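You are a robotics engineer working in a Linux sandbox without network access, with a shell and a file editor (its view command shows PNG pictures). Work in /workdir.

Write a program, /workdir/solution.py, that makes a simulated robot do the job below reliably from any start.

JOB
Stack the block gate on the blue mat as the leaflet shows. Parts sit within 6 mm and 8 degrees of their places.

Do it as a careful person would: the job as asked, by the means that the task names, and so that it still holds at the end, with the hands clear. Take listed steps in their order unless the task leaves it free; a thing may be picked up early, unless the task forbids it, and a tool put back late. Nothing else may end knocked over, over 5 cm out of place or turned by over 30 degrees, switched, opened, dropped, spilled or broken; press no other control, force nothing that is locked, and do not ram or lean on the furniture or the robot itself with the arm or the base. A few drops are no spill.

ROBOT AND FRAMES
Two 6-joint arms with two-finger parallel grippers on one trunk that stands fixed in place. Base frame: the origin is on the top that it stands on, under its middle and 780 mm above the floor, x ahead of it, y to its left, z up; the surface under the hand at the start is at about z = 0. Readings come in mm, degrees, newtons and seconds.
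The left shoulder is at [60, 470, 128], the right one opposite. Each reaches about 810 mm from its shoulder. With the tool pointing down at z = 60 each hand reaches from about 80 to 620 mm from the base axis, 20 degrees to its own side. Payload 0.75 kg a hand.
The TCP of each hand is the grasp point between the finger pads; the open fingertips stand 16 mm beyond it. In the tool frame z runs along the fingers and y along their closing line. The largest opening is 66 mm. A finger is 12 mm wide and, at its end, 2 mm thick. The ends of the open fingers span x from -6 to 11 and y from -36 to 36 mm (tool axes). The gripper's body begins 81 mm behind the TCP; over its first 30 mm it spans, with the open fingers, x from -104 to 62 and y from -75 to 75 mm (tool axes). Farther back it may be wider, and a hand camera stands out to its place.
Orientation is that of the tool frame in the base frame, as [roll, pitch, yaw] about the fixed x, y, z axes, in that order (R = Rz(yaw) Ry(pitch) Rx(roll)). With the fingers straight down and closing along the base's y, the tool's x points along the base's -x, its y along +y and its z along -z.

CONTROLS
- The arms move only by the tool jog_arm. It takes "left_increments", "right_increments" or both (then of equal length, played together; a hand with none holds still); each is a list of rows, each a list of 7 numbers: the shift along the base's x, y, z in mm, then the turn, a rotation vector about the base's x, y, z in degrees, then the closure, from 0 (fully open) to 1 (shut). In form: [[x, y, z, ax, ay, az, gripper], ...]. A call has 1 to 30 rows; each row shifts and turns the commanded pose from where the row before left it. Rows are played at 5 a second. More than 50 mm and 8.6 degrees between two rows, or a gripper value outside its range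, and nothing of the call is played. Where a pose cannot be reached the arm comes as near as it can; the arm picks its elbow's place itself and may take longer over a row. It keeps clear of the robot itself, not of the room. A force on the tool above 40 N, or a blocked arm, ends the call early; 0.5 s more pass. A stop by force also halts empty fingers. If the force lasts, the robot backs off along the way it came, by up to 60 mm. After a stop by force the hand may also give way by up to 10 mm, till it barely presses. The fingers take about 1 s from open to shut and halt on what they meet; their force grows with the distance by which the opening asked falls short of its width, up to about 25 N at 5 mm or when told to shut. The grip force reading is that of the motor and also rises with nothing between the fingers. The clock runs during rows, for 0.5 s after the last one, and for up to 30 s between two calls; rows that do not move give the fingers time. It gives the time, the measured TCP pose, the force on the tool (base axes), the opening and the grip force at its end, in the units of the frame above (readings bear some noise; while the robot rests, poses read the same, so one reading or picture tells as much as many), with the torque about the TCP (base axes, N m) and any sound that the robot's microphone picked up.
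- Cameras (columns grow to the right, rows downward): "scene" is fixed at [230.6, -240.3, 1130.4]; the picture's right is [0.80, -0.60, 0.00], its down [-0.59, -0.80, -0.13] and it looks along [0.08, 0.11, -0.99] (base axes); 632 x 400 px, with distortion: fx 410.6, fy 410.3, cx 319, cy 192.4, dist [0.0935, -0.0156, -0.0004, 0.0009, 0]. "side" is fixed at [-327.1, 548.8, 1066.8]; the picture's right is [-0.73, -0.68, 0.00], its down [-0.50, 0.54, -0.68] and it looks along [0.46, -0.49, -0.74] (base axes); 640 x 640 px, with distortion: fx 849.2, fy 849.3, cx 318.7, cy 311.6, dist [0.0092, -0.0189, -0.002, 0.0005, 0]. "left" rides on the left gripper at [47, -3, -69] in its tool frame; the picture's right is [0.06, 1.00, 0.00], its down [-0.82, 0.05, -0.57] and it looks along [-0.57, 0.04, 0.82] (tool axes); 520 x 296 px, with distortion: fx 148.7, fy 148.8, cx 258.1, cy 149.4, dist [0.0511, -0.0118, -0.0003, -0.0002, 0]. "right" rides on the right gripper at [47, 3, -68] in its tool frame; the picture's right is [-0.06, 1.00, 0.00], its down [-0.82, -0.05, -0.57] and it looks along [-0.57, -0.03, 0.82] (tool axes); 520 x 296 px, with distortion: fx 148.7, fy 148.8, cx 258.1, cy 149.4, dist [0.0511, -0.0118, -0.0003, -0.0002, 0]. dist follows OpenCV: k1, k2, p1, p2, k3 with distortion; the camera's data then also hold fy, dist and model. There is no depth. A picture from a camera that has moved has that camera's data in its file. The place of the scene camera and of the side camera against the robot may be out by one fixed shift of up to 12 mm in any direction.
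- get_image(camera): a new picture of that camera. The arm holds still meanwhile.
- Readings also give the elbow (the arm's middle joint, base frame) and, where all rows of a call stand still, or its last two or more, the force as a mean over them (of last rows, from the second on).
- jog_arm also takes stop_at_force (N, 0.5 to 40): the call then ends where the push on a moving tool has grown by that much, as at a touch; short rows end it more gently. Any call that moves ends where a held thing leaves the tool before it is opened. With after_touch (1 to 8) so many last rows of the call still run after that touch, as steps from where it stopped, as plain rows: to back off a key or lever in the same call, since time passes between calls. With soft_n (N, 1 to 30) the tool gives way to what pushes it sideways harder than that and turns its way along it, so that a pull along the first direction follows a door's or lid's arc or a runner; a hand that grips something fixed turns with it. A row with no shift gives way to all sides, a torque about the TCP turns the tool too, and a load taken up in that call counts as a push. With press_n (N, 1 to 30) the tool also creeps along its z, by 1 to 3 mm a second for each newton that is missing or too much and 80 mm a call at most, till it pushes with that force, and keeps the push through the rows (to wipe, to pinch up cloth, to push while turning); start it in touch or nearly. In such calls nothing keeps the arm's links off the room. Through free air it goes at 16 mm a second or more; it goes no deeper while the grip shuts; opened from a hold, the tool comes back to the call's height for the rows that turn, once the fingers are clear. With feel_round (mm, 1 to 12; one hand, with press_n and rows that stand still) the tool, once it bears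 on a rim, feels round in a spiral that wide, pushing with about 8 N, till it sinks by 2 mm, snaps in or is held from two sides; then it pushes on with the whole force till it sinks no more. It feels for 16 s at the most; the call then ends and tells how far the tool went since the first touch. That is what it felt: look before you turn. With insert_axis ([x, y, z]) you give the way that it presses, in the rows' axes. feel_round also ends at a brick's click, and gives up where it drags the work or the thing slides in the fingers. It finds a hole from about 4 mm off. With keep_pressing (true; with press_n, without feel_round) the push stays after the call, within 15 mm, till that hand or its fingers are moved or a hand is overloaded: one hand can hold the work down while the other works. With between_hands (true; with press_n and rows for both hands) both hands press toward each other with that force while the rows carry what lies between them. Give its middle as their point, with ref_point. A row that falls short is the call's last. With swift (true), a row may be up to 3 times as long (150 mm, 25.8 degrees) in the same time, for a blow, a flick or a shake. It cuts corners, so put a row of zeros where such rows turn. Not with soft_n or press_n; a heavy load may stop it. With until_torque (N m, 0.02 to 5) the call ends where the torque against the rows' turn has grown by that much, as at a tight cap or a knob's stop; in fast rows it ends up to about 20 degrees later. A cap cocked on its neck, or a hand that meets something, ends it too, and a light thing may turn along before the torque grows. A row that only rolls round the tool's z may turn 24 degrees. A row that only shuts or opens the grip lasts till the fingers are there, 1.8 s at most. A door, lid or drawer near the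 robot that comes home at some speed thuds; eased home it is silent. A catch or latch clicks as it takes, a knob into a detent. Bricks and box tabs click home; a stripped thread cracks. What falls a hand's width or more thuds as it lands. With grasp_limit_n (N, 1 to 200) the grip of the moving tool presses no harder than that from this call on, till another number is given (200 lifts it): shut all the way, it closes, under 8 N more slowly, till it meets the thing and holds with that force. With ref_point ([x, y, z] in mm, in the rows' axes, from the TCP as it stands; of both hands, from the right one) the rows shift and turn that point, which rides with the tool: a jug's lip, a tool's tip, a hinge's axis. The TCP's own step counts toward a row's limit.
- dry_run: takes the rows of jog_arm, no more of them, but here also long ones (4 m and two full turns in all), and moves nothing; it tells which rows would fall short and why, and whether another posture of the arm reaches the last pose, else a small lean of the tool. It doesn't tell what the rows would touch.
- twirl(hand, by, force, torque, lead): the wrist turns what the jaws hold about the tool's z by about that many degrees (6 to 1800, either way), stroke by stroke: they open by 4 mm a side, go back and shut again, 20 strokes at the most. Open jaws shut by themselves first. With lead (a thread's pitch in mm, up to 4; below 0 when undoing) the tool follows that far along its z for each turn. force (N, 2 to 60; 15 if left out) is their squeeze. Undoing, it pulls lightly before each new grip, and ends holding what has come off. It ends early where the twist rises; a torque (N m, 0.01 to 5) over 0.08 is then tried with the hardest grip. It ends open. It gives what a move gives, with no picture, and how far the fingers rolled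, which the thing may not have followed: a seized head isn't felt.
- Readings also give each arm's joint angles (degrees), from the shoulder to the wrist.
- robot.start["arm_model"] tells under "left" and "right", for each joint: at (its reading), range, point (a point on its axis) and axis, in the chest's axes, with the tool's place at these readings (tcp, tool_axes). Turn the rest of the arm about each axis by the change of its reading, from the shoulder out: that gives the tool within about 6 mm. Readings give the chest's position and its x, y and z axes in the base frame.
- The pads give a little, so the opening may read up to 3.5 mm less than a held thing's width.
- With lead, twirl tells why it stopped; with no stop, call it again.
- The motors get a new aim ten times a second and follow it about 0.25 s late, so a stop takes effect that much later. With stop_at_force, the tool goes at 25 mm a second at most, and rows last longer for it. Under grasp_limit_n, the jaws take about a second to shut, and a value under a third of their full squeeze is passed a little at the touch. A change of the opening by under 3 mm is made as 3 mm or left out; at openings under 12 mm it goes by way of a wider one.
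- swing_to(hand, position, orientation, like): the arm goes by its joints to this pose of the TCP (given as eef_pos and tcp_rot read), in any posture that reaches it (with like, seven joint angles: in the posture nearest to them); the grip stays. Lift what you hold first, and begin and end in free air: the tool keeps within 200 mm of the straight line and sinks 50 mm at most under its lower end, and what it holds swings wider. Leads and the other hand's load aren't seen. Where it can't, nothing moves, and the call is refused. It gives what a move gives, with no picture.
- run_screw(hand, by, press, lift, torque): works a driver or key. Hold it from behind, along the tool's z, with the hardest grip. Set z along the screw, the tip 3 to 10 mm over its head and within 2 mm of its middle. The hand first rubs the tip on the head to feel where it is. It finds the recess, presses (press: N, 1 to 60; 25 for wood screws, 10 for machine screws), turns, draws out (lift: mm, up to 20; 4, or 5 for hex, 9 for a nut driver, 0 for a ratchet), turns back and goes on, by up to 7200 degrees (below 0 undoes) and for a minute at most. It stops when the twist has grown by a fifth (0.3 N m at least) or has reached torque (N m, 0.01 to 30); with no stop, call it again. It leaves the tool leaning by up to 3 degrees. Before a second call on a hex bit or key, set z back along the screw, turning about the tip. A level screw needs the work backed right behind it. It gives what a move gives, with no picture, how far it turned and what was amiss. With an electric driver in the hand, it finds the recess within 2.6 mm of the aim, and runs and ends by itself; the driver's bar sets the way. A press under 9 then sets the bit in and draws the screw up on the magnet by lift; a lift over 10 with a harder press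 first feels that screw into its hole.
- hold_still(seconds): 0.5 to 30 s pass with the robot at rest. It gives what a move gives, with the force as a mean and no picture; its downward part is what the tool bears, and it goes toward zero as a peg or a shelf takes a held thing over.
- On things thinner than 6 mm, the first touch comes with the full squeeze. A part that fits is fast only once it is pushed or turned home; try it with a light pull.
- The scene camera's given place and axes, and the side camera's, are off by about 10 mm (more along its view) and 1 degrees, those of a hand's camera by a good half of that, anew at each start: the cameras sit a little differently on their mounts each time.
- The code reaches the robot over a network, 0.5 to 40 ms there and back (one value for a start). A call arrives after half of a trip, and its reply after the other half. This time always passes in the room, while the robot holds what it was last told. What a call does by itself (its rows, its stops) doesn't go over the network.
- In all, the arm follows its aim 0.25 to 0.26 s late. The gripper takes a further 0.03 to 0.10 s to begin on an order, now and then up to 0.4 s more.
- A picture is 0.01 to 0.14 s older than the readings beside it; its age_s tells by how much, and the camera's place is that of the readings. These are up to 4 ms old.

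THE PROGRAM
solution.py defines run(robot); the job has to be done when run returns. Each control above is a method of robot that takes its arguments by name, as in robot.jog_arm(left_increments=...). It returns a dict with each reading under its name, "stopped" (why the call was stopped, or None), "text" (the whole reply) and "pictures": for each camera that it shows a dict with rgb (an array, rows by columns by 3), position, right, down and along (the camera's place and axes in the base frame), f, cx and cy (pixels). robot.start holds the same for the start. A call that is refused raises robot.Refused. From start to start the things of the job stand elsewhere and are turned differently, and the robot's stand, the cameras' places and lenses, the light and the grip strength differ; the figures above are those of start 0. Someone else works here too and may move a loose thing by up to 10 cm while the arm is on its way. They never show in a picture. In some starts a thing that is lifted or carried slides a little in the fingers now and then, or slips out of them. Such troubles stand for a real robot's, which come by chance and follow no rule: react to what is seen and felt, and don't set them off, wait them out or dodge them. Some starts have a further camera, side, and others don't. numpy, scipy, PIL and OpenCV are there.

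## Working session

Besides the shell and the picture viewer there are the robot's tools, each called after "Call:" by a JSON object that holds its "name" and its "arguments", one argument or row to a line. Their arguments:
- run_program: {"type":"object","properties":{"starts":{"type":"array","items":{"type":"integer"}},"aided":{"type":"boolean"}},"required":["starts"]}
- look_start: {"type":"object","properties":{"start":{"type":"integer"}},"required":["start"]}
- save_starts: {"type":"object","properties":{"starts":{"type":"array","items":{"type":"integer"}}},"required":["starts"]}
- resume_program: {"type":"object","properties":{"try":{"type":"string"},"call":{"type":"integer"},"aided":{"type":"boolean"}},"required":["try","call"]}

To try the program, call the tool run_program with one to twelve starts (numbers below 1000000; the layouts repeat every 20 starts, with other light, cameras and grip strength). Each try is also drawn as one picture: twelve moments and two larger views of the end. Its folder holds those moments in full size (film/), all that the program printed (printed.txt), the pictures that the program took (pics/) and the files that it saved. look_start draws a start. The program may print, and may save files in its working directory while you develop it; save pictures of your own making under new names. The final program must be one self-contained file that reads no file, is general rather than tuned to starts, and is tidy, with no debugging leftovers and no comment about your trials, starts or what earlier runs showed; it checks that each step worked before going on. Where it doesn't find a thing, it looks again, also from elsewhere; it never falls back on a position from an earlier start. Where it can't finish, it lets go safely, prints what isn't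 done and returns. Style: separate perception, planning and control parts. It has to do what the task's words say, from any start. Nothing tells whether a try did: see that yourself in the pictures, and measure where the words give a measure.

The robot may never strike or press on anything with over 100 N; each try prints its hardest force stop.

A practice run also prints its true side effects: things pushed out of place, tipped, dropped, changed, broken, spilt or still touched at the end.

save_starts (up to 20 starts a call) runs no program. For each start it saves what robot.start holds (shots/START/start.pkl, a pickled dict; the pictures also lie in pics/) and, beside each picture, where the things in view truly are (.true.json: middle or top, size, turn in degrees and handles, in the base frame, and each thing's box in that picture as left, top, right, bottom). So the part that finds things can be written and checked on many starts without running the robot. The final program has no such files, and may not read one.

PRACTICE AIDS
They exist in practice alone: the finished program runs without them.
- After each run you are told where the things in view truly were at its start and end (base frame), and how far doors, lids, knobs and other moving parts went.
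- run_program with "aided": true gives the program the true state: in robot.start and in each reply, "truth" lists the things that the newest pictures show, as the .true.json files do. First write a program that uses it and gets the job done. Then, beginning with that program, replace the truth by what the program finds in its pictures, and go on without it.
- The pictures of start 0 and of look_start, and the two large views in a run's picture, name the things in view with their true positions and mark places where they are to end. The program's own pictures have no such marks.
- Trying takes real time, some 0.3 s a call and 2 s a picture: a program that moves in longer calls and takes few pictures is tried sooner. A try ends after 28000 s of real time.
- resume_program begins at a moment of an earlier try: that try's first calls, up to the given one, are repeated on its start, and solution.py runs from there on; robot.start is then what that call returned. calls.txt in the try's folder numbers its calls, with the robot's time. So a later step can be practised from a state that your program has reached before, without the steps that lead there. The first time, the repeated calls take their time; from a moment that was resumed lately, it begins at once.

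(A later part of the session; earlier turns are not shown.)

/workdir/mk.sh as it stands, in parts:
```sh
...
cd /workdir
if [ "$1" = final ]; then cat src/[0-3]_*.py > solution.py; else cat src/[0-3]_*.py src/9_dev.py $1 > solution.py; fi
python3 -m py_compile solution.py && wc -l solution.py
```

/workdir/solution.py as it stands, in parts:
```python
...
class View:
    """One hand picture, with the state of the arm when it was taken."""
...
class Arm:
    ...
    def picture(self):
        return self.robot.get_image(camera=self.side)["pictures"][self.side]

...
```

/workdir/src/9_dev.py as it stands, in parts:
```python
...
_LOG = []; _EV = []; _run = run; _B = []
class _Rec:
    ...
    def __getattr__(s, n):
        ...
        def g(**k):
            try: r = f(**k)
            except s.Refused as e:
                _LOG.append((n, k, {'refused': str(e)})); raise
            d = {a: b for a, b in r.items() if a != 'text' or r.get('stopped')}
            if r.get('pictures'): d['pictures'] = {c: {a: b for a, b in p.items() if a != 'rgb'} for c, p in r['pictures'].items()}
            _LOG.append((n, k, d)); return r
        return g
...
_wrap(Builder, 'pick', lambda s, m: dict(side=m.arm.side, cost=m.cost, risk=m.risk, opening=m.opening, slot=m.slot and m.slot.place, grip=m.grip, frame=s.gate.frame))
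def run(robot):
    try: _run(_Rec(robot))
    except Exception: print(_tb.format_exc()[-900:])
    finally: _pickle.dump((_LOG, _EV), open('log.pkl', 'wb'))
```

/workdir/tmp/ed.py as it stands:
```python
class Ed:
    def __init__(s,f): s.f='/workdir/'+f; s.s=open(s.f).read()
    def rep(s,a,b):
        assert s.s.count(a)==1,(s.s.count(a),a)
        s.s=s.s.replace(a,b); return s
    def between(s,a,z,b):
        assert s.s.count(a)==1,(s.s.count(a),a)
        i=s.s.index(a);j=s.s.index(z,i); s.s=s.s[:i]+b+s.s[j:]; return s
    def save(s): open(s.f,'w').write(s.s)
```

Call:
{"name": "run_program", "arguments": {
  "starts": [0,1,6,12],
  "aided": true
}}

```text
start 0: the program ran to its end; ended at 385 s after 311 calls; force stops 0; side effects: none; picture: runs/007_start0/film.png
truly, at the start (base frame, mm): green block middle [322.0, 3.0, 15.0], turned -180.0 degrees; purple block middle [519.0, -261.0, 15.0], turned -167.0 degrees; purple block middle [414.0, -372.0, 15.0], turned -160.0 degrees; green block middle [282.0, 283.0, 15.0], turned -168.0 degrees; green block middle [470.0, -359.0, 15.0], turned -180.0 degrees; long blue block middle [420.0, -95.0, 30.0], turned 170.0 degrees; long blue block middle [348.0, 243.0, 30.0], turned 168.0 degrees; long blue block middle [487.0, -166.0, 30.0], turned 179.0 degrees; long red block middle [294.0, -382.0, 15.0], turned 178.0 degrees; long red block middle [240.0, -254.0, 15.0], turned 174.0 degrees; green block middle [263.0, 223.0, 15.0], turned -175.0 degrees; purple block middle [268.0, 178.0, 15.0], turned -173.0 degrees; purple block middle [199.0, 328.0, 15.0], turned 153.0 degrees; green block middle [202.0, 239.0, 15.0], turned -169.0 degrees; orange block middle [400.0, -446.0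, 15.0], turned -179.0 degrees; round peg middle [415.0, 300.0, 30.0], turned 180.0 degrees
truly, at the end (base frame, mm): green block middle [322.0, 3.0, 15.0], turned -180.0 degrees; purple block middle [323.0, -43.0, 15.0], turned -90.0 degrees; purple block middle [323.0, -44.0, 135.0], turned 0.0 degrees; green block middle [321.0, 82.0, 15.0], turned 180.0 degrees; green block middle [322.0, -76.0, 15.0], turned -90.0 degrees; long blue block middle [323.0, 2.0, 60.0], turned -180.0 degrees; long blue block middle [321.0, 48.0, 60.0], turned 90.0 degrees; long blue block middle [322.0, -44.0, 60.0], turned -90.0 degrees; long red block middle [322.0, 34.0, 105.0], turned -180.0 degrees; long red block middle [322.0, -29.0, 105.0], turned -180.0 degrees; green block middle [322.0, 2.0, 135.0], turned 90.0 degrees; purple block middle [321.0, 48.0, 15.0], turned 180.0 degrees; purple block middle [322.0, 48.0, 135.0], turned 90.0 degrees; green block middle [322.0, 1.0, 165.0], turned -180.0 degrees; block scale tare button middle [199.0, 415.0, 19.0], slid to -0.0 (shut 0.0, open 2.0); round peg middle [415.0, 300.0, 30.0], turned 180.0 degrees
truly, parts that move: block scale tare button slides from 0 (shut) to 2 (open) mm: -0 at the start, -0 to -0 on the way, -0 at the end
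The gate is stacked.

start 1: the program ran to its end; ended at 403 s after 322 calls; force stops 0; side effects: none; picture: runs/007_start1/film.png
truly, at the start (base frame, mm): green block middle [312.0, 31.0, 15.0], turned 177.0 degrees; purple block middle [462.0, -328.0, 15.0], turned 151.0 degrees; purple block middle [396.0, -315.0, 15.0], turned -161.0 degrees; green block middle [321.0, 212.0, 15.0], turned -153.0 degrees; green block middle [532.0, -323.0, 15.0], turned 177.0 degrees; long blue block middle [511.0, -160.0, 30.0], turned -155.0 degrees; long blue block middle [340.0, 278.0, 30.0], turned 159.0 degrees; long blue block middle [374.0, -174.0, 30.0], turned -144.0 degrees; long red block middle [318.0, -335.0, 15.0], turned -166.0 degrees; long red block middle [436.0, -171.0, 15.0], turned -157.0 degrees; green block middle [265.0, 254.0, 15.0], turned -178.0 degrees; purple block middle [267.0, 210.0, 15.0], turned -176.0 degrees; purple block middle [165.0, 309.0, 15.0], turned -143.0 degrees; green block middle [170.0, 251.0, 15.0], turned -174.0 degrees; orange block middle [400.0, -446.0, 15.0], turned -179.0 degrees; orange block middle [500.0, -446.0, 15.0], turned 179.0 degrees
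truly, at the end (base frame, mm): green block middle [311.0, 31.0, 15.0], turned 177.0 degrees; purple block middle [308.0, -15.0, 15.0], turned -93.0 degrees; purple block middle [311.0, -15.0, 135.0], turned -3.0 degrees; green block middle [315.0, 109.0, 15.0], turned 87.0 degrees; green block middle [306.0, -48.0, 15.0], turned -93.0 degrees; long blue block middle [308.0, -15.0, 60.0], turned -93.0 degrees; long blue block middle [314.0, 78.0, 60.0], turned 87.0 degrees; long blue block middle [314.0, 32.0, 60.0], turned -93.0 degrees; long red block middle [310.0, 0.0, 105.0], turned 177.0 degrees; long red block middle [315.0, 64.0, 105.0], turned 177.0 degrees; green block middle [311.0, 31.0, 135.0], turned 177.0 degrees; purple block middle [314.0, 77.0, 135.0], turned 177.0 degrees; purple block middle [314.0, 78.0, 15.0], turned 177.0 degrees; green block middle [310.0, 32.0, 165.0], turned 87.0 degrees; block scale tare button middle [199.0, 415.0, 19.0], slid to -0.0 (shut 0.0, open 2.0); round peg middle [415.0, 300.0, 30.0], turned 180.0 degrees
truly, parts that move: block scale tare button slides from 0 (shut) to 2 (open) mm: -0 at the start, -0 to -0 on the way, -0 at the end
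The gate is stacked.

start 6: the program ran to its end; ended at 534 s after 406 calls; force stops 0; side effects: none; picture: runs/007_start6/film.png
truly, at the start (base frame, mm): green block middle [308.0, 13.0, 15.0], turned 174.0 degrees; purple block middle [447.0, -380.0, 15.0], turned 180.0 degrees; purple block middle [336.0, -218.0, 15.0], turned 180.0 degrees; green block middle [358.0, 312.0, 15.0], turned 153.0 degrees; green block middle [544.0, -362.0, 15.0], turned 172.0 degrees; long blue block middle [610.0, -206.0, 30.0], turned 173.0 degrees; long blue block middle [201.0, 180.0, 30.0], turned 177.0 degrees; long blue block middle [498.0, -197.0, 30.0], turned -174.0 degrees; long red block middle [381.0, -320.0, 15.0], turned 143.0 degrees; long red block middle [278.0, -272.0, 15.0], turned -177.0 degrees; green block middle [276.0, 239.0, 15.0], turned 178.0 degrees; purple block middle [275.0, 194.0, 15.0], turned -180.0 degrees; purple block middle [191.0, 313.0, 15.0], turned -150.0 degrees; green block middle [183.0, 240.0, 15.0], turned -175.0 degrees; long orange block middle [301.0, -152.0, 15.0], turned -179.0 degrees; round peg middle [415.0, 300.0, 30.0], turned 180.0 degrees
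truly, at the end (base frame, mm): green block middle [300.0, 26.0, 15.0], turned 174.0 degrees; purple block middle [294.0, -23.0, 135.0], turned -97.0 degrees; purple block middle [294.0, -20.0, 15.0], turned 173.0 degrees; green block middle [300.0, 25.0, 135.0], turned 83.0 degrees; green block middle [291.0, -52.0, 15.0], turned -97.0 degrees; long blue block middle [295.0, -18.0, 60.0], turned -97.0 degrees; long blue block middle [306.0, 72.0, 60.0], turned 174.0 degrees; long blue block middle [301.0, 27.0, 60.0], turned -97.0 degrees; long red block middle [304.0, 58.0, 105.0], turned 174.0 degrees; long red block middle [296.0, -7.0, 105.0], turned 173.0 degrees; green block middle [309.0, 104.0, 15.0], turned 174.0 degrees; purple block middle [305.0, 71.0, 135.0], turned 83.0 degrees; purple block middle [305.0, 72.0, 15.0], turned 173.0 degrees; green block middle [299.0, 24.0, 165.0], turned 174.0 degrees; block scale tare button middle [199.0, 415.0, 19.0], slid to -0.0 (shut 0.0, open 2.0); round peg middle [415.0, 300.0, 30.0], turned 180.0 degrees
truly, parts that move: block scale tare button slides from 0 (shut) to 2 (open) mm: -0 at the start, -0 to -0 on the way, -0 at the end
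The gate is stacked.

start 12: the program ran to its end; ended at 444 s after 358 calls; force stops 0; side effects: none; picture: runs/007_start12/film.png
truly, at the start (base frame, mm): green block middle [293.0, -2.0, 15.0], turned 175.0 degrees; purple block middle [406.0, -345.0, 15.0], turned -170.0 degrees; purple block middle [379.0, -229.0, 15.0], turned 163.0 degrees; green block middle [286.0, 328.0, 15.0], turned -151.0 degrees; green block middle [540.0, -349.0, 15.0], turned -170.0 degrees; long blue block middle [561.0, -130.0, 30.0], turned -162.0 degrees; long blue block middle [341.0, 209.0, 30.0], turned 152.0 degrees; long blue block middle [467.0, -151.0, 30.0], turned -138.0 degrees; long red block middle [300.0, -409.0, 15.0], turned -171.0 degrees; long red block middle [351.0, -318.0, 15.0], turned 170.0 degrees; green block middle [255.0, 222.0, 15.0], turned 180.0 degrees; purple block middle [255.0, 177.0, 15.0], turned -178.0 degrees; purple block middle [265.0, 273.0, 15.0], turned 164.0 degrees; green block middle [164.0, 181.0, 15.0], turned -178.0 degrees; round peg middle [415.0, 300.0, 30.0], turned 180.0 degrees; block box lid middle [498.0, 450.0, 72.0], turned to -0.0 degrees (shut 0.0, open 104.0)
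truly, at the end (base frame, mm): green block middle [294.0, -2.0, 15.0], turned 175.0 degrees; purple block middle [289.0, -50.0, 135.0], turned -95.0 degrees; purple block middle [289.0, -51.0, 15.0], turned -95.0 degrees; green block middle [293.0, -4.0, 165.0], turned 85.0 degrees; green block middle [287.0, -82.0, 15.0], turned -95.0 degrees; long blue block middle [292.0, -47.0, 60.0], turned -95.0 degrees; long blue block middle [297.0, 44.0, 60.0], turned 85.0 degrees; long blue block middle [294.0, -3.0, 60.0], turned -95.0 degrees; long red block middle [298.0, 29.0, 105.0], turned 176.0 degrees; long red block middle [291.0, -35.0, 105.0], turned -5.0 degrees; green block middle [299.0, 77.0, 15.0], turned 175.0 degrees; purple block middle [298.0, 42.0, 15.0], turned 175.0 degrees; purple block middle [298.0, 43.0, 135.0], turned 176.0 degrees; green block middle [294.0, -5.0, 135.0], turned -94.0 degrees; block scale tare button middle [199.0, 415.0, 19.0], slid to -0.0 (shut 0.0, open 2.0); round peg middle [415.0, 300.0, 30.0], turned 180.0 degrees
truly, parts that move: block box lid turns from 0 (shut) to 104 (open) degrees: -0 at the start, -0 to -0 on the way, -0 at the end; block scale tare button slides from 0 (shut) to 2 (open) mm: -0 at the start, -0 to -0 on the way, -0 at the end
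The gate is stacked.
```

View /workdir/runs/007_start6/film.png

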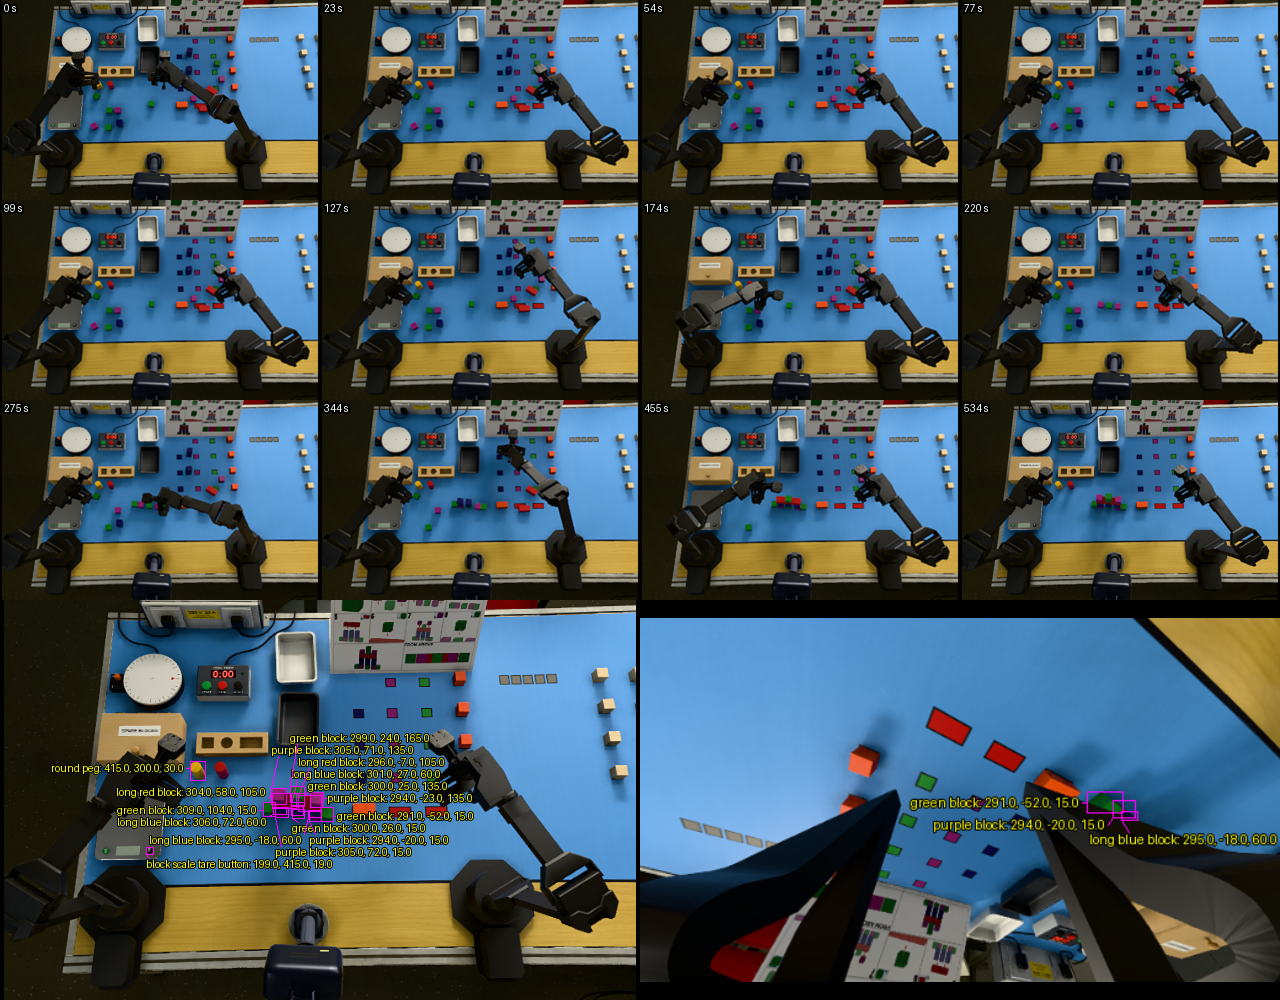

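```bash
cd /workdir; ls runs/007_start6; cat > tmp/ev.py <<'E'
import sys,pickle,numpy as np
np.set_printoptions(suppress=True,linewidth=200,precision=1)
d=sys.argv[1];L,E=pickle.load(open(d+'/log.pkl','rb'))
names=sys.argv[2].split(',') if len(sys.argv)>2 else ['pick','note_release','note_loss']
for n,name,e in E:
    if name not in names:continue
    t=next((L[i][2]['t'] for i in range(n-1,-1,-1) if 't' in L[i][2]),0)
    if name=='pick':print(n,'t%.0f'%t,'pick',e['side'],'cost %.0f risk %.0f'%(e['cost'],e['risk']),e['opening'],e['slot'],'frame',e['frame'][:2,3])
    elif name=='note_release':print(n,'t%.0f'%t,'  release',e['colour'],e['pose'][:3,3])
    elif name=='note_loss':print(n,'t%.0f'%t,'  LOSS',e['colour'],e['at'],e['held'])
for i,(c,k,r) in enumerate(L):
    if r.get('stopped') or r.get('refused'):print(i,c,'STOP',r.get('stopped'),r.get('refused'))
E
python3 tmp/ev.py runs/007_start6
```

```text
calls.txt
film
film.png
log.pkl
pics
printed.txt
solution.py
34 t36   LOSS other [ 289.9 -145.9   30. ] False
34 t36   LOSS green [302.    1.1  15. ] False
37 t44   LOSS green [300.2  27.   15. ] False
40 t51   LOSS green [301.5  -0.4  15. ] False
43 t57   LOSS green [304.   18.4  15. ] False
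46 t64   LOSS green [301.9   3.6  15. ] False
96 t143 pick left cost 9 risk 0 52 [ 0.  0. 15.] frame [300.2  27. ]
109 t156   release green [300.3  27.2  15. ]
121 t171 pick left cost 14 risk 2 52 [ 0. 46. 15.] frame [300.2  27.5]
131 t182   release purple [305.8  72.7  15. ]
143 t199   LOSS red [ 278.3 -268.4   15. ] False
143 t199 pick right cost 14 risk 0 52 [  0. -46.  15.] frame [300.3  27.5]
155 t212   release purple [294.1 -17.8  15. ]
176 t239 pick left cost -4 risk 0 52 [ 0. 78. 15.] frame [300.   27.9]
185 t249   release green [309.5 105.5  15. ]
197 t266 pick right cost 20 risk 2 52 [  0. -78.  15.] frame [299.8  27.8]
205 t277   release green [291.  -49.1  15. ]
217 t295 pick left cost 0 risk 0 52 [ 0. 46. 60.] frame [299.9  28. ]
226 t304   release blue [305.7  73.3  60. ]
239 t321 pick right cost 31 risk 0 52 [ 0.  0. 60.] frame [299.9  28.1]
248 t333   release blue [300.5  28.8  60. ]
259 t346 pick right cost 36 risk 0 52 [  0. -46.  60.] frame [299.9  28. ]
268 t358   release blue [294.7 -16.6  60. ]
279 t372 pick right cost 63 risk 6 52 [  0.  31. 105.] frame [299.8  27.9]
289 t383   release red [303.9  60.6 105. ]
301 t397 pick right cost 37 risk 6 52 [  0. -31. 105.] frame [299.8  27.9]
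312 t409   release red [296.7  -3.4 105. ]
324 t424 pick left cost 26 risk 2 52 [  0.   0. 135.] frame [299.8  28. ]
333 t435   release green [299.7  27.5 135. ]
344 t450 pick left cost 5 risk 0 52 [  0.  46. 135.] frame [299.8  28. ]
352 t460   release purple [304.9  73.3 135. ]
365 t476 pick right cost 29 risk 0 52 [  0. -46. 135.] frame [299.8  28. ]
374 t488   release purple [293.7 -19.7 135. ]
386 t503 pick left cost 37 risk 4 52 [  0.   0. 165.] frame [299.8  28.1]
395 t513   release green [299.7  26.4 165. ]
403 t525   LOSS purple [304.9  73.5 135. ] False
```

```bash
cd /workdir; cat tmp/p1.py | head -60; ls runs/007_start6/pics | head -30; python3 - <<'E'
import pickle,numpy as np
np.set_printoptions(suppress=True,linewidth=200,precision=1)
L,E=pickle.load(open('runs/007_start6/log.pkl','rb'))
print(L[0][2].keys()); print(L[5][2].keys()); print(L[5][2].get('truth',[None])[:1]);print(L[7][2].keys(), L[7][0])
for n,name,e in E[:60]:
    if name=='take_in':
        print(n,e['side'],e['hand'][:3,3],[(c[0],p[:3,3].round().tolist(),s) for c,h,p,held,s,_ in e['blocks'] if abs(p[1,3])<160])
E
```

```text
import sys,pickle,time
exec(open('src/0_base.py').read()+open('src/1_perception.py').read())
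np.set_printoptions(suppress=True,linewidth=200,precision=1)
sys.path.insert(0,'tmp')
from off import alltruth
class A:
    def __init__(s,st,side):s.chain=Chain(st,side);s.side=side
def draw(scene,v):
    im=cv2.resize(v.rgb.astype(np.uint8)[:,:,::-1],None,fx=1.5,fy=1.5,interpolation=cv2.INTER_CUBIC)
    cs,_=cv2.findContours(v.unmasked.astype(np.uint8),cv2.RETR_LIST,cv2.CHAIN_APPROX_NONE)
    cv2.drawContours(im,[(c*1.5).astype(np.int32) for c in cs],-1,(200,200,200),1)
    if scene.blocks:
        S=Sighting(scene,v,np.zeros(len(scene.covariance)))
        for u in S.pixels[S.visible]:cv2.circle(im,tuple(((u+.5)*1.5).astype(int).tolist()),1,(0,255,255),-1)
        for b in scene.blocks:
            sh,sco=S.verdict(b)
            if sh>0:
                u=v.lens.project(S.camera,S.poses[scene.blocks.index(b),:3,3]);cv2.putText(im,'%d/%d'%(sh*10,sco*100),tuple((u*1.5+(14,-10)).astype(int).tolist()),0,.42,(255,255,255),1,cv2.LINE_AA)
    return im
ims=[];DR=[]
import os;exec(os.environ.get('X',''))
for s in map(int,sys.argv[1:]):
    L=pickle.load(open(f'runs/004_start{s}/log.pkl','rb'));st=L[0][2];T=alltruth(L)
    arms={k:A(st,k) for k in('left','right')};sc=Scene(list(arms.values()));raw=[]
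    for n,k,r in L:
        if 'left_eef_pos' in r:last=r
        if n=='get_image' and k['camera']!='scene':
            side=k['camera'];raw.append((r['pictures'][side],arms[side],np.array(last[side+'_joint angles'])[Chain.MOVING]*DEG,last[side+'_grip_width']))
    for a in arms.values():
        P=[x for x in raw if x[1] is a][:4];p=P[0][0]
        given=np.linalg.inv(a.chain.nominal(P[0][2])[0])@make_pose(p['position'],nearest_rotation([p['right'],p['down'],p['along']]).T)
        a.mount=find_mount([x[0] for x in P],given,P[0][3])
    line=''
    for i,x in enumerate(raw):
        t=time.time();v=View(*x);n0=list(sc.blocks);sc.take_in(v)
        for b in n0:
            if b not in sc.blocks:
                cam=v.arm.chain.actual(v.joints)@v.arm.mount;u=v.lens.project(cam,b.middle).astype(int).clip([50,50],[470,246]);cut=lambda im:cv2.resize(im[u[1]-50:u[1]+50,u[0]-50:u[0]+50],None,fx=2,fy=2)
                o=Outline(v.lens,cam,[b.pose],[b.half]);a=cut(v.rgb).astype(np.uint8)[:,:,::-1].copy()
                for p in o.pixels:cv2.circle(a,tuple(((p+.5-u+50)*2).astype(int).tolist()),0,(0,255,255))
                DR.append(np.vstack([a,cv2.cvtColor((cut(v.tints[b.tint])*255).astype(np.uint8),cv2.COLOR_GRAY2BGR)]))
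        line+=' %s+%d-%d'%(x[1].side[0],len([b for b in sc.blocks if b not in n0]),len([b for b in n0 if b not in sc.blocks]))
        ims.append(draw(sc,v))
    print(s,line.replace('+0','').replace('-0','')) if not os.environ.get('X') else 0
    E=[]
    for b in sc.blocks:
        t=min(T,key=lambda t:length(np.array(t['centre'])-b.middle));e=b.middle-t['centre'];ey=wrapped(yaw_of(b.pose)-t['yaw']*DEG,np.pi/2)/DEG
        if length(e)<20 and (b.colour in t['name'] or b.colour=='other') and 'peg' not in t['name']:E.append([*e[:2],ey,*t['centre'][:2]])
        elif b.middle[0]<680:print('  odd',b.colour,b.half,b.middle,t['name'],e)
    E=np.array(E);co=np.linalg.lstsq(np.c_[np.ones(len(E)),E[:,3:]],E[:,:2],rcond=None)[0];print('  scale%',co[1,0].round(3)*100,co[2,1].round(3)*100,end='');E=E[:,:3];print('  n',len(E),'mean',E.mean(0),'sd',E.std(0),'missing',[(t['name'],t['centre']) for t in T if min(length(np.array(t['centre'])-b.middle) for b in sc.blocks)>20 and 'peg' not in t['name']])
pickle.dump(ims[:28],open('tmp/ims.pkl','wb'))
cv2.imwrite('tmp/a.png',np.vstack([np.hstack(ims[i:i+2]) for i in(0,4,26)]))
DR=(DR+[np.zeros((400,200,3),np.uint8)]*16)[:16];cv2.imwrite('tmp/b.png',np.vstack([np.hstack(DR[:8]),np.hstack(DR[8:])]))
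000_left.json
000_left.png
000_right.json
000_right.png
000_scene.json
000_scene.png
000_side.json
000_side.png
009_left.json
009_left.png
012_left.json
012_left.png
014_left.json
014_left.png
016_left.json
016_left.png
019_left.json
019_left.png
021_left.json
021_left.png
025_right.json
025_right.png
027_right.json
027_right.png
030_right.json
030_right.png
032_right.json
032_right.png
034_right.json
034_right.png
dict_keys(['stopped', 'text', 't', 'left_eef_pos', 'left_tcp_rot', 'left_contact_force', 'left_wrist_torque', 'left_grip_width', 'left_grip_force', 'left_joint angles', 'left_elbow', 'right_eef_pos', 'right_tcp_rot', 'right_contact_force', 'right_wrist_torque', 'right_grip_width', 'right_grip_force', 'right_joint angles', 'right_elbow', 'chest position', 'chest axes', 'truth', 'arm_model'])
dict_keys(['stopped', 't', 'left_eef_pos', 'left_tcp_rot', 'left_contact_force', 'left_wrist_torque', 'left_grip_width', 'left_grip_force', 'left_joint angles', 'left_elbow', 'right_eef_pos', 'right_tcp_rot', 'right_contact_force', 'right_wrist_torque', 'right_grip_width', 'right_grip_force', 'right_joint angles', 'right_elbow', 'chest position', 'chest axes', 'truth', 'pictures'])
[{'name': 'green block', 'centre': [308.0, 13.0, 15.0], 'size': [30.0, 30.0, 30.0], 'yaw': 174.0, 'tilt': 0, 'foot_top_z': [0.0, 30.0]}]
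dict_keys(['stopped', 't', 'left_eef_pos', 'left_tcp_rot', 'left_contact_force', 'left_wrist_torque', 'left_grip_width', 'left_grip_force', 'left_joint angles', 'left_elbow', 'right_eef_pos', 'right_tcp_rot', 'right_contact_force', 'right_wrist_torque', 'right_grip_width', 'right_grip_force', 'right_joint angles', 'right_elbow', "left joints allow a turn about the tool's z of", 'chest position', 'chest axes', 'truth', 'pictures']) jog_arm
19 left [212.6 304.6 197.3] []
19 left [335.2 288.5 198. ] []
19 left [342.5 195.5 199.2] []
19 left [220.2 192.4 197.5] [('g', [308.0, 10.0, 15.0], np.True_)]
19 left [290.8  93.2 198.5] [('g', [308.0, 11.0, 15.0], np.True_)]
19 left [280.8  38.5 196.5] [('g', [308.0, 11.0, 15.0], np.True_), ('o', [297.0, -137.0, 30.0], np.True_)]
34 right [ 279.3 -393.1  203.2] [('g', [306.0, 10.0, 15.0], False), ('o', [294.0, -139.0, 30.0], np.True_)]
34 right [ 441.8 -368.5  200.9] [('g', [304.0, 6.0, 15.0], False), ('o', [291.0, -143.0, 30.0], False)]
34 right [ 524.2 -271.   194.4] [('g', [303.0, 4.0, 15.0], False), ('o', [290.0, -146.0, 30.0], False)]
34 right [ 417.5 -224.6  200.6] [('g', [302.0, 2.0, 15.0], np.False_), ('o', [295.0, -138.0, 15.0], np.True_)]
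34 right [ 278.4 -247.4  197.2] [('g', [302.0, 1.0, 15.0], False), ('o', [295.0, -138.0, 15.0], np.True_)]
34 right [ 398.6 -127.8  195.2] [('o', [296.0, -138.0, 15.0], False), ('g', [300.0, 28.0, 15.0], np.True_)]
34 right [274.9 -27.1 192.7] [('o', [296.0, -139.0, 15.0], np.False_), ('g', [300.0, 27.0, 15.0], np.True_)]
37 left [286.   33.1 193.6] [('o', [296.0, -139.0, 15.0], np.False_), ('g', [301.0, -0.0, 15.0], np.True_)]
40 right [372.3 -31.1 191.9] [('o', [298.0, -142.0, 15.0], False), ('g', [304.0, 18.0, 15.0], np.True_)]
43 left [302.7  88.5 198.3] [('o', [298.0, -142.0, 15.0], np.False_), ('g', [302.0, 4.0, 15.0], np.True_)]
46 right [215.7   3.8 199.8] [('o', [300.0, -145.0, 15.0], np.True_), ('g', [306.0, 18.0, 15.0], np.True_)]
48 right [303.1 -83.5 200.9] [('o', [300.0, -145.0, 15.0], np.True_), ('g', [306.0, 18.0, 15.0], np.True_)]
51 left [271.2  56.1 189.2] [('o', [300.0, -146.0, 15.0], np.True_), ('g', [306.0, 18.0, 15.0], np.True_)]
53 left [367.4  78.4 189.7] [('o', [301.0, -146.0, 15.0], np.True_), ('g', [307.0, 18.0, 15.0], np.True_)]
56 right [ 285.7 -118.9  196.6] [('o', [301.0, -146.0, 15.0], np.True_), ('g', [307.0, 18.0, 15.0], np.True_)]
59 left [161.3  16.  200.2] [('o', [301.0, -146.0, 15.0], np.True_), ('g', [307.0, 18.0, 15.0], np.True_)]
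```

```bash
cd /workdir; python3 - <<'E'
import sys;sys.path.insert(0,'tmp')
from ed import Ed
Ed('src/9_dev.py').rep('''def run(robot):''','''_TR = []
def _pre(cls, name, before):
    f = getattr(cls, name)
    def g(self, *a, **k):
        _TR.append((name, len(_LOG), before(self, *a, **k))); return f(self, *a, **k)
    setattr(cls, name, g)
_PIC = {}
_vi = View.__init__
def _view_init(s, picture, arm, joints, opening):
    _vi(s, picture, arm, joints, opening); s._rec = (_PIC[id(picture['rgb'])], arm.side, joints.copy(), opening)
View.__init__ = _view_init
_pre(Scene, 'take_in', lambda s, v: v._rec)
_pre(Scene, 'note_grasp', lambda s, arm, b, p, h: (arm.side, b.tint, p.copy(), h))
_pre(Scene, 'note_release', lambda s, b, p: (b.holder.side, b.holder.joints.copy(), p[2, 3]))
_pre(Scene, 'note_loss', lambda s, b: b.holder and b.holder.side)
def run(robot):''').rep('''            _LOG.append((n, k, d)); return r''','''            for p in (r.get('pictures') or {}).values(): _PIC[id(p['rgb'])] = len(_LOG)
            _LOG.append((n, k, d)); return r''').rep('''_pickle.dump((_LOG, _EV), open('log.pkl', 'wb'))''','''_pickle.dump((_LOG, _EV, _TR), open('log.pkl', 'wb'))''').save()
E
cat > tmp/exact.py <<'E'
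# exact replay of a run with its own source and the current shim; rewrites log.pkl
import sys,pickle,os,numpy as np,cv2
d=os.path.abspath(sys.argv[1]);L=pickle.load(open(d+'/log.pkl','rb'))[0]
src=open(d+'/solution.py').read().split('# ---------------------------------------------------------------- development log')[0]+open('/workdir/src/9_dev.py').read()
exec(compile(src,'sol','exec'))
class R:
    class Refused(Exception):pass
    start=L[0][2];i=0;worst=0
    def __getattr__(s,n):
        def f(**k):
            s.i+=1;c,kk,r=L[s.i];assert c==n,(s.i,c,n)
            if n=='jog_arm':R.worst=max(R.worst,np.abs(np.array(list(k.values())[0])-list(kk.values())[0]).max())
            r=dict(r)
            if r.get('pictures'):r['pictures']={c:dict(p,rgb=cv2.imread(f'{d}/pics/{s.i:03d}_{c}.png')[:,:,::-1].copy()) for c,p in r['pictures'].items()}
            return r
        return f
os.chdir('/workdir/tmp');run(R());print('worst',R.worst,len(_LOG),len(L))
if len(_LOG)==len(L):os.rename('log.pkl',d+'/log.pkl')
E
export OMP_NUM_THREADS=1 OPENBLAS_NUM_THREADS=1; for s in 0 1 6 12; do python3 tmp/exact.py runs/007_start$s; done; sed -i 's/L,E=pickle.load(open(d+.\/log.pkl.,.rb.))/L,E=pickle.load(open(d+"\/log.pkl","rb"))[:2]/' tmp/ev.py; for s in 0 1 12; do echo $s; python3 tmp/ev.py runs/007_start$s note_loss; done
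```

```text
Traceback (most recent call last):
  File "sol", line 1534, in run
  File "sol", line 1482, in run
  File "sol", line 1236, in build
  File "sol", line 1276, in survey
  File "sol", line 1111, in picture
  File "sol", line 1500, in g
  File "/workdir/tmp/exact.py", line 14, in f
    if r.get('pictures'):r['pictures']={c:dict(p,rgb=cv2.imread(f'{d}/pics/{s.i:03d}_{c}.png')[:,:,::-1].copy()) for c,p in r['pictures'].items()}
                                                     ~~~~~~~~~~~~~~~~~~~~~~~~~~~~~~~~~~~~~~~~~^^^^^^^^^^
TypeError: 'NoneType' object is not subscriptable

worst 0 8 312
Traceback (most recent call last):
  File "sol", line 1534, in run
  File "sol", line 1482, in run
  File "sol", line 1236, in build
  File "sol", line 1276, in survey
  File "sol", line 1111, in picture
  File "sol", line 1500, in g
  File "/workdir/tmp/exact.py", line 14, in f
    if r.get('pictures'):r['pictures']={c:dict(p,rgb=cv2.imread(f'{d}/pics/{s.i:03d}_{c}.png')[:,:,::-1].copy()) for c,p in r['pictures'].items()}
                                                     ~~~~~~~~~~~~~~~~~~~~~~~~~~~~~~~~~~~~~~~~~^^^^^^^^^^
TypeError: 'NoneType' object is not subscriptable

worst 0 8 323
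Traceback (most recent call last):
  File "sol", line 1534, in run
  File "sol", line 1482, in run
  File "sol", line 1236, in build
  File "sol", line 1276, in survey
  File "sol", line 1111, in picture
  File "sol", line 1500, in g
  File "/workdir/tmp/exact.py", line 14, in f
    if r.get('pictures'):r['pictures']={c:dict(p,rgb=cv2.imread(f'{d}/pics/{s.i:03d}_{c}.png')[:,:,::-1].copy()) for c,p in r['pictures'].items()}
                                                     ~~~~~~~~~~~~~~~~~~~~~~~~~~~~~~~~~~~~~~~~~^^^^^^^^^^
TypeError: 'NoneType' object is not subscriptable

worst 0 8 407
Traceback (most recent call last):
  File "sol", line 1534, in run
  File "sol", line 1482, in run
  File "sol", line 1236, in build
  File "sol", line 1276, in survey
  File "sol", line 1111, in picture
  File "sol", line 1500, in g
  File "/workdir/tmp/exact.py", line 14, in f
    if r.get('pictures'):r['pictures']={c:dict(p,rgb=cv2.imread(f'{d}/pics/{s.i:03d}_{c}.png')[:,:,::-1].copy()) for c,p in r['pictures'].items()}
                                                     ~~~~~~~~~~~~~~~~~~~~~~~~~~~~~~~~~~~~~~~~~^^^^^^^^^^
TypeError: 'NoneType' object is not subscriptable

worst 0 8 359
0
19 t18   LOSS blue [340.4 228.8  15. ] False
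34 t35   LOSS other [ 294.2 -264.4   15. ] False
1
12
19 t18   LOSS other [431.4 237.4  15. ] False
317 t388   LOSS other [ 297.6 -224.3   15. ] False
355 t436   LOSS purple [298.3  43.7 135. ] False[ WARN:0@0.458] global loadsave.cpp:275 findDecoder imread_('/workdir/runs/007_start0/pics/008_left.png'): can't open/read file: check file path/integrity
[ WARN:0@0.351] global loadsave.cpp:275 findDecoder imread_('/workdir/runs/007_start1/pics/008_left.png'): can't open/read file: check file path/integrity
[ WARN:0@0.357] global loadsave.cpp:275 findDecoder imread_('/workdir/runs/007_start6/pics/008_left.png'): can't open/read file: check file path/integrity
[ WARN:0@0.333] global loadsave.cpp:275 findDecoder imread_('/workdir/runs/007_start12/pics/008_left.png'): can't open/read file: check file path/integrity
```

```bash
cd /workdir; export OMP_NUM_THREADS=1 OPENBLAS_NUM_THREADS=1; ls runs/007_start6/pics | wc -l; sed -i 's/{s.i:03d}_/{s.i+1:03d}_/' tmp/exact.py; head -12 runs/007_start6/calls.txt | cut -c1-150;  for s in 0 1 6 12; do python3 tmp/exact.py runs/007_start$s 2>&1 | tail -4; done
```

```text
284
1 1.0 s jog_arm
2 1.7 s swing_to
3 3.9 s jog_arm
4 4.8 s jog_arm
5 5.5 s swing_to
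6 8.5 s jog_arm
7 10.2 s jog_arm
8 10.3 s get_image
9 12.0 s jog_arm
10 12.1 s get_image
11 13.8 s jog_arm
12 13.8 s get_image
                                                     ~~~~~~~~~~~~~~~~~~~~~~~~~~~~~~~~~~~~~~~~~~~^^^^^^^^^^
TypeError: 'NoneType' object is not subscriptable

worst 0 10 312
                                                     ~~~~~~~~~~~~~~~~~~~~~~~~~~~~~~~~~~~~~~~~~~~^^^^^^^^^^
TypeError: 'NoneType' object is not subscriptable

worst 0 10 323
                                                     ~~~~~~~~~~~~~~~~~~~~~~~~~~~~~~~~~~~~~~~~~~~^^^^^^^^^^
TypeError: 'NoneType' object is not subscriptable

worst 0 10 407
                                                     ~~~~~~~~~~~~~~~~~~~~~~~~~~~~~~~~~~~~~~~~~~~^^^^^^^^^^
TypeError: 'NoneType' object is not subscriptable

worst 0 10 359
```

```bash
cd /workdir; export OMP_NUM_THREADS=1 OPENBLAS_NUM_THREADS=1; cat > tmp/lp.py <<'E'
import glob,pickle,cv2,os
def picfiles(d,L):
    F=sorted((f for f in glob.glob(d+'/pics/*.png') if not os.path.basename(f).startswith('000')),key=lambda f:int(os.path.basename(f).split('_')[0]))
    I=[i for i,x in enumerate(L) if x[0]=='get_image'];assert len(F)>=len(I),(len(F),len(I))
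    return dict(zip(I,F))
def rgb(f):return cv2.imread(f)[:,:,::-1].copy()
E
python3 - <<'E'
import sys;sys.path.insert(0,'tmp')
from ed import Ed
Ed('tmp/exact.py').rep("cv2.imread(f'{d}/pics/{s.i+1:03d}_{c}.png')[:,:,::-1].copy()","lp.rgb(PF[s.i])").rep("class R:","import lp;PF=lp.picfiles(d,L)\nclass R:").save()
E
for s in 0 1 6 12; do python3 tmp/exact.py runs/007_start$s 2>&1 | tail -4; done
```

```text
The gate is stacked.
worst 0 312 312
The gate is stacked.
worst 0 323 323
The gate is stacked.
worst 0 407 407
The gate is stacked.
worst 0 359 359
```

```bash
cd /workdir; export OMP_NUM_THREADS=1 OPENBLAS_NUM_THREADS=1; python3 - <<'E'
import pickle,numpy as np
L,E,T=pickle.load(open('runs/007_start12/log.pkl','rb'))
for i in list(range(34,64)):
    c,k,r=L[i]
    print(i,c,list(k)[:1],len(list(k.values())[0]),r.get('t'),r.get('left_grip_width'),r.get('left_grip_force'),r.get('left_eef_pos'),[(t['centre'],t['yaw'],t['tilt']) for t in r.get('truth',[]) if 'purple' in t['name'] and t['centre'][1]>0 and t['centre'][1]<200])
E
```

```text
34 jog_arm ['right_increments'] 12 40.8 66.1 0.0 [276.8, 339.0, 224.5] [([255.0, 177.0, 15.0], -178.0, 0)]
35 jog_arm ['left_increments'] 13 43.9 52.0 0.1 [256.9, 173.0, 104.0] [([255.0, 177.0, 15.0], -178.0, 0)]
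36 get_image ['camera'] 4 None None None None [([255.0, 177.0, 15.0], -178.0, 0)]
37 jog_arm ['left_increments'] 2 45.0 52.0 0.1 [254.3, 176.8, 104.4] [([255.0, 177.0, 15.0], -178.0, 0)]
38 jog_arm ['left_increments'] 5 46.5 52.0 0.0 [255.6, 173.5, 62.4] [([255.0, 177.0, 15.0], -178.0, 0)]
39 get_image ['camera'] 4 None None None None [([255.0, 177.0, 15.0], -178.0, 0)]
40 jog_arm ['left_increments'] 5 48.2 52.0 0.1 [254.9, 174.4, 25.3] [([255.0, 177.0, 15.0], -178.0, 0)]
41 jog_arm ['left_increments'] 1 49.3 28.8 32.7 [255.0, 174.5, 24.5] [([255.0, 178.0, 15.0], -178.0, 0)]
42 jog_arm ['left_increments'] 5 50.8 28.8 32.6 [256.6, 173.4, 65.7] [([257.0, 176.0, 56.0], -178.0, 0)]
43 get_image ['camera'] 4 None None None None [([257.0, 176.0, 56.0], -178.0, 0)]
44 jog_arm ['left_increments'] 11 53.7 28.8 32.8 [304.5, 132.1, 51.1] [([305.0, 134.0, 41.0], 175.0, 0)]
45 get_image ['camera'] 4 None None None None [([305.0, 134.0, 41.0], 175.0, 0)]
46 jog_arm ['left_increments'] 7 55.7 28.8 33.4 [294.8, 43.8, 39.0] [([296.0, 46.0, 29.0], 175.0, 1)]
47 get_image ['camera'] 4 None None None None [([296.0, 46.0, 29.0], 175.0, 1)]
48 jog_arm ['left_increments'] 2 56.9 28.8 32.9 [297.7, 40.3, 48.1] [([298.0, 42.0, 38.0], 175.0, 0)]
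49 jog_arm ['left_increments'] 4 58.2 28.8 33.0 [298.0, 40.8, 35.8] [([299.0, 43.0, 25.0], 175.0, 0)]
50 get_image ['camera'] 4 None None None None [([299.0, 43.0, 25.0], 175.0, 0)]
51 jog_arm ['left_increments'] 2 59.2 28.8 33.4 [297.8, 41.4, 30.9] [([298.0, 43.0, 20.0], 175.0, 0)]
52 jog_arm ['left_increments'] 2 60.1 28.8 32.6 [296.2, 43.5, 27.1] [([297.0, 45.0, 17.0], 175.0, 1)]
53 jog_arm ['left_increments'] 2 61.1 28.8 33.4 [296.5, 41.5, 28.9] [([297.0, 43.0, 18.0], 175.0, 1)]
54 jog_arm ['left_increments'] 2 62.0 28.8 33.0 [297.2, 40.5, 25.5] [([298.0, 42.0, 15.0], 175.0, 1)]
55 jog_arm ['left_increments'] 1 63.9 51.8 0.0 [297.2, 40.3, 25.4] [([298.0, 42.0, 15.0], 175.0, 0)]
56 jog_arm ['left_increments'] 6 65.7 51.8 0.0 [295.9, 39.9, 72.3] [([298.0, 42.0, 15.0], 175.0, 0)]
57 get_image ['camera'] 4 None None None None [([298.0, 42.0, 15.0], 175.0, 0)]
58 jog_arm ['left_increments'] 17 70.2 51.8 0.0 [280.7, 336.4, 225.8] [([298.0, 42.0, 15.0], 175.0, 0)]
59 jog_arm ['right_increments'] 11 72.9 51.8 0.0 [280.3, 336.7, 225.5] [([298.0, 42.0, 15.0], 175.0, 0)]
60 get_image ['camera'] 5 None None None None [([298.0, 42.0, 15.0], 175.0, 0)]
61 jog_arm ['right_increments'] 5 74.7 51.8 0.0 [280.3, 336.9, 225.5] [([298.0, 42.0, 15.0], 175.0, 0)]
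62 get_image ['camera'] 5 None None None None [([298.0, 42.0, 15.0], 175.0, 0)]
63 jog_arm ['right_increments'] 5 76.5 51.8 0.1 [280.2, 337.1, 225.4] [([298.0, 42.0, 15.0], 175.0, 0)]
```

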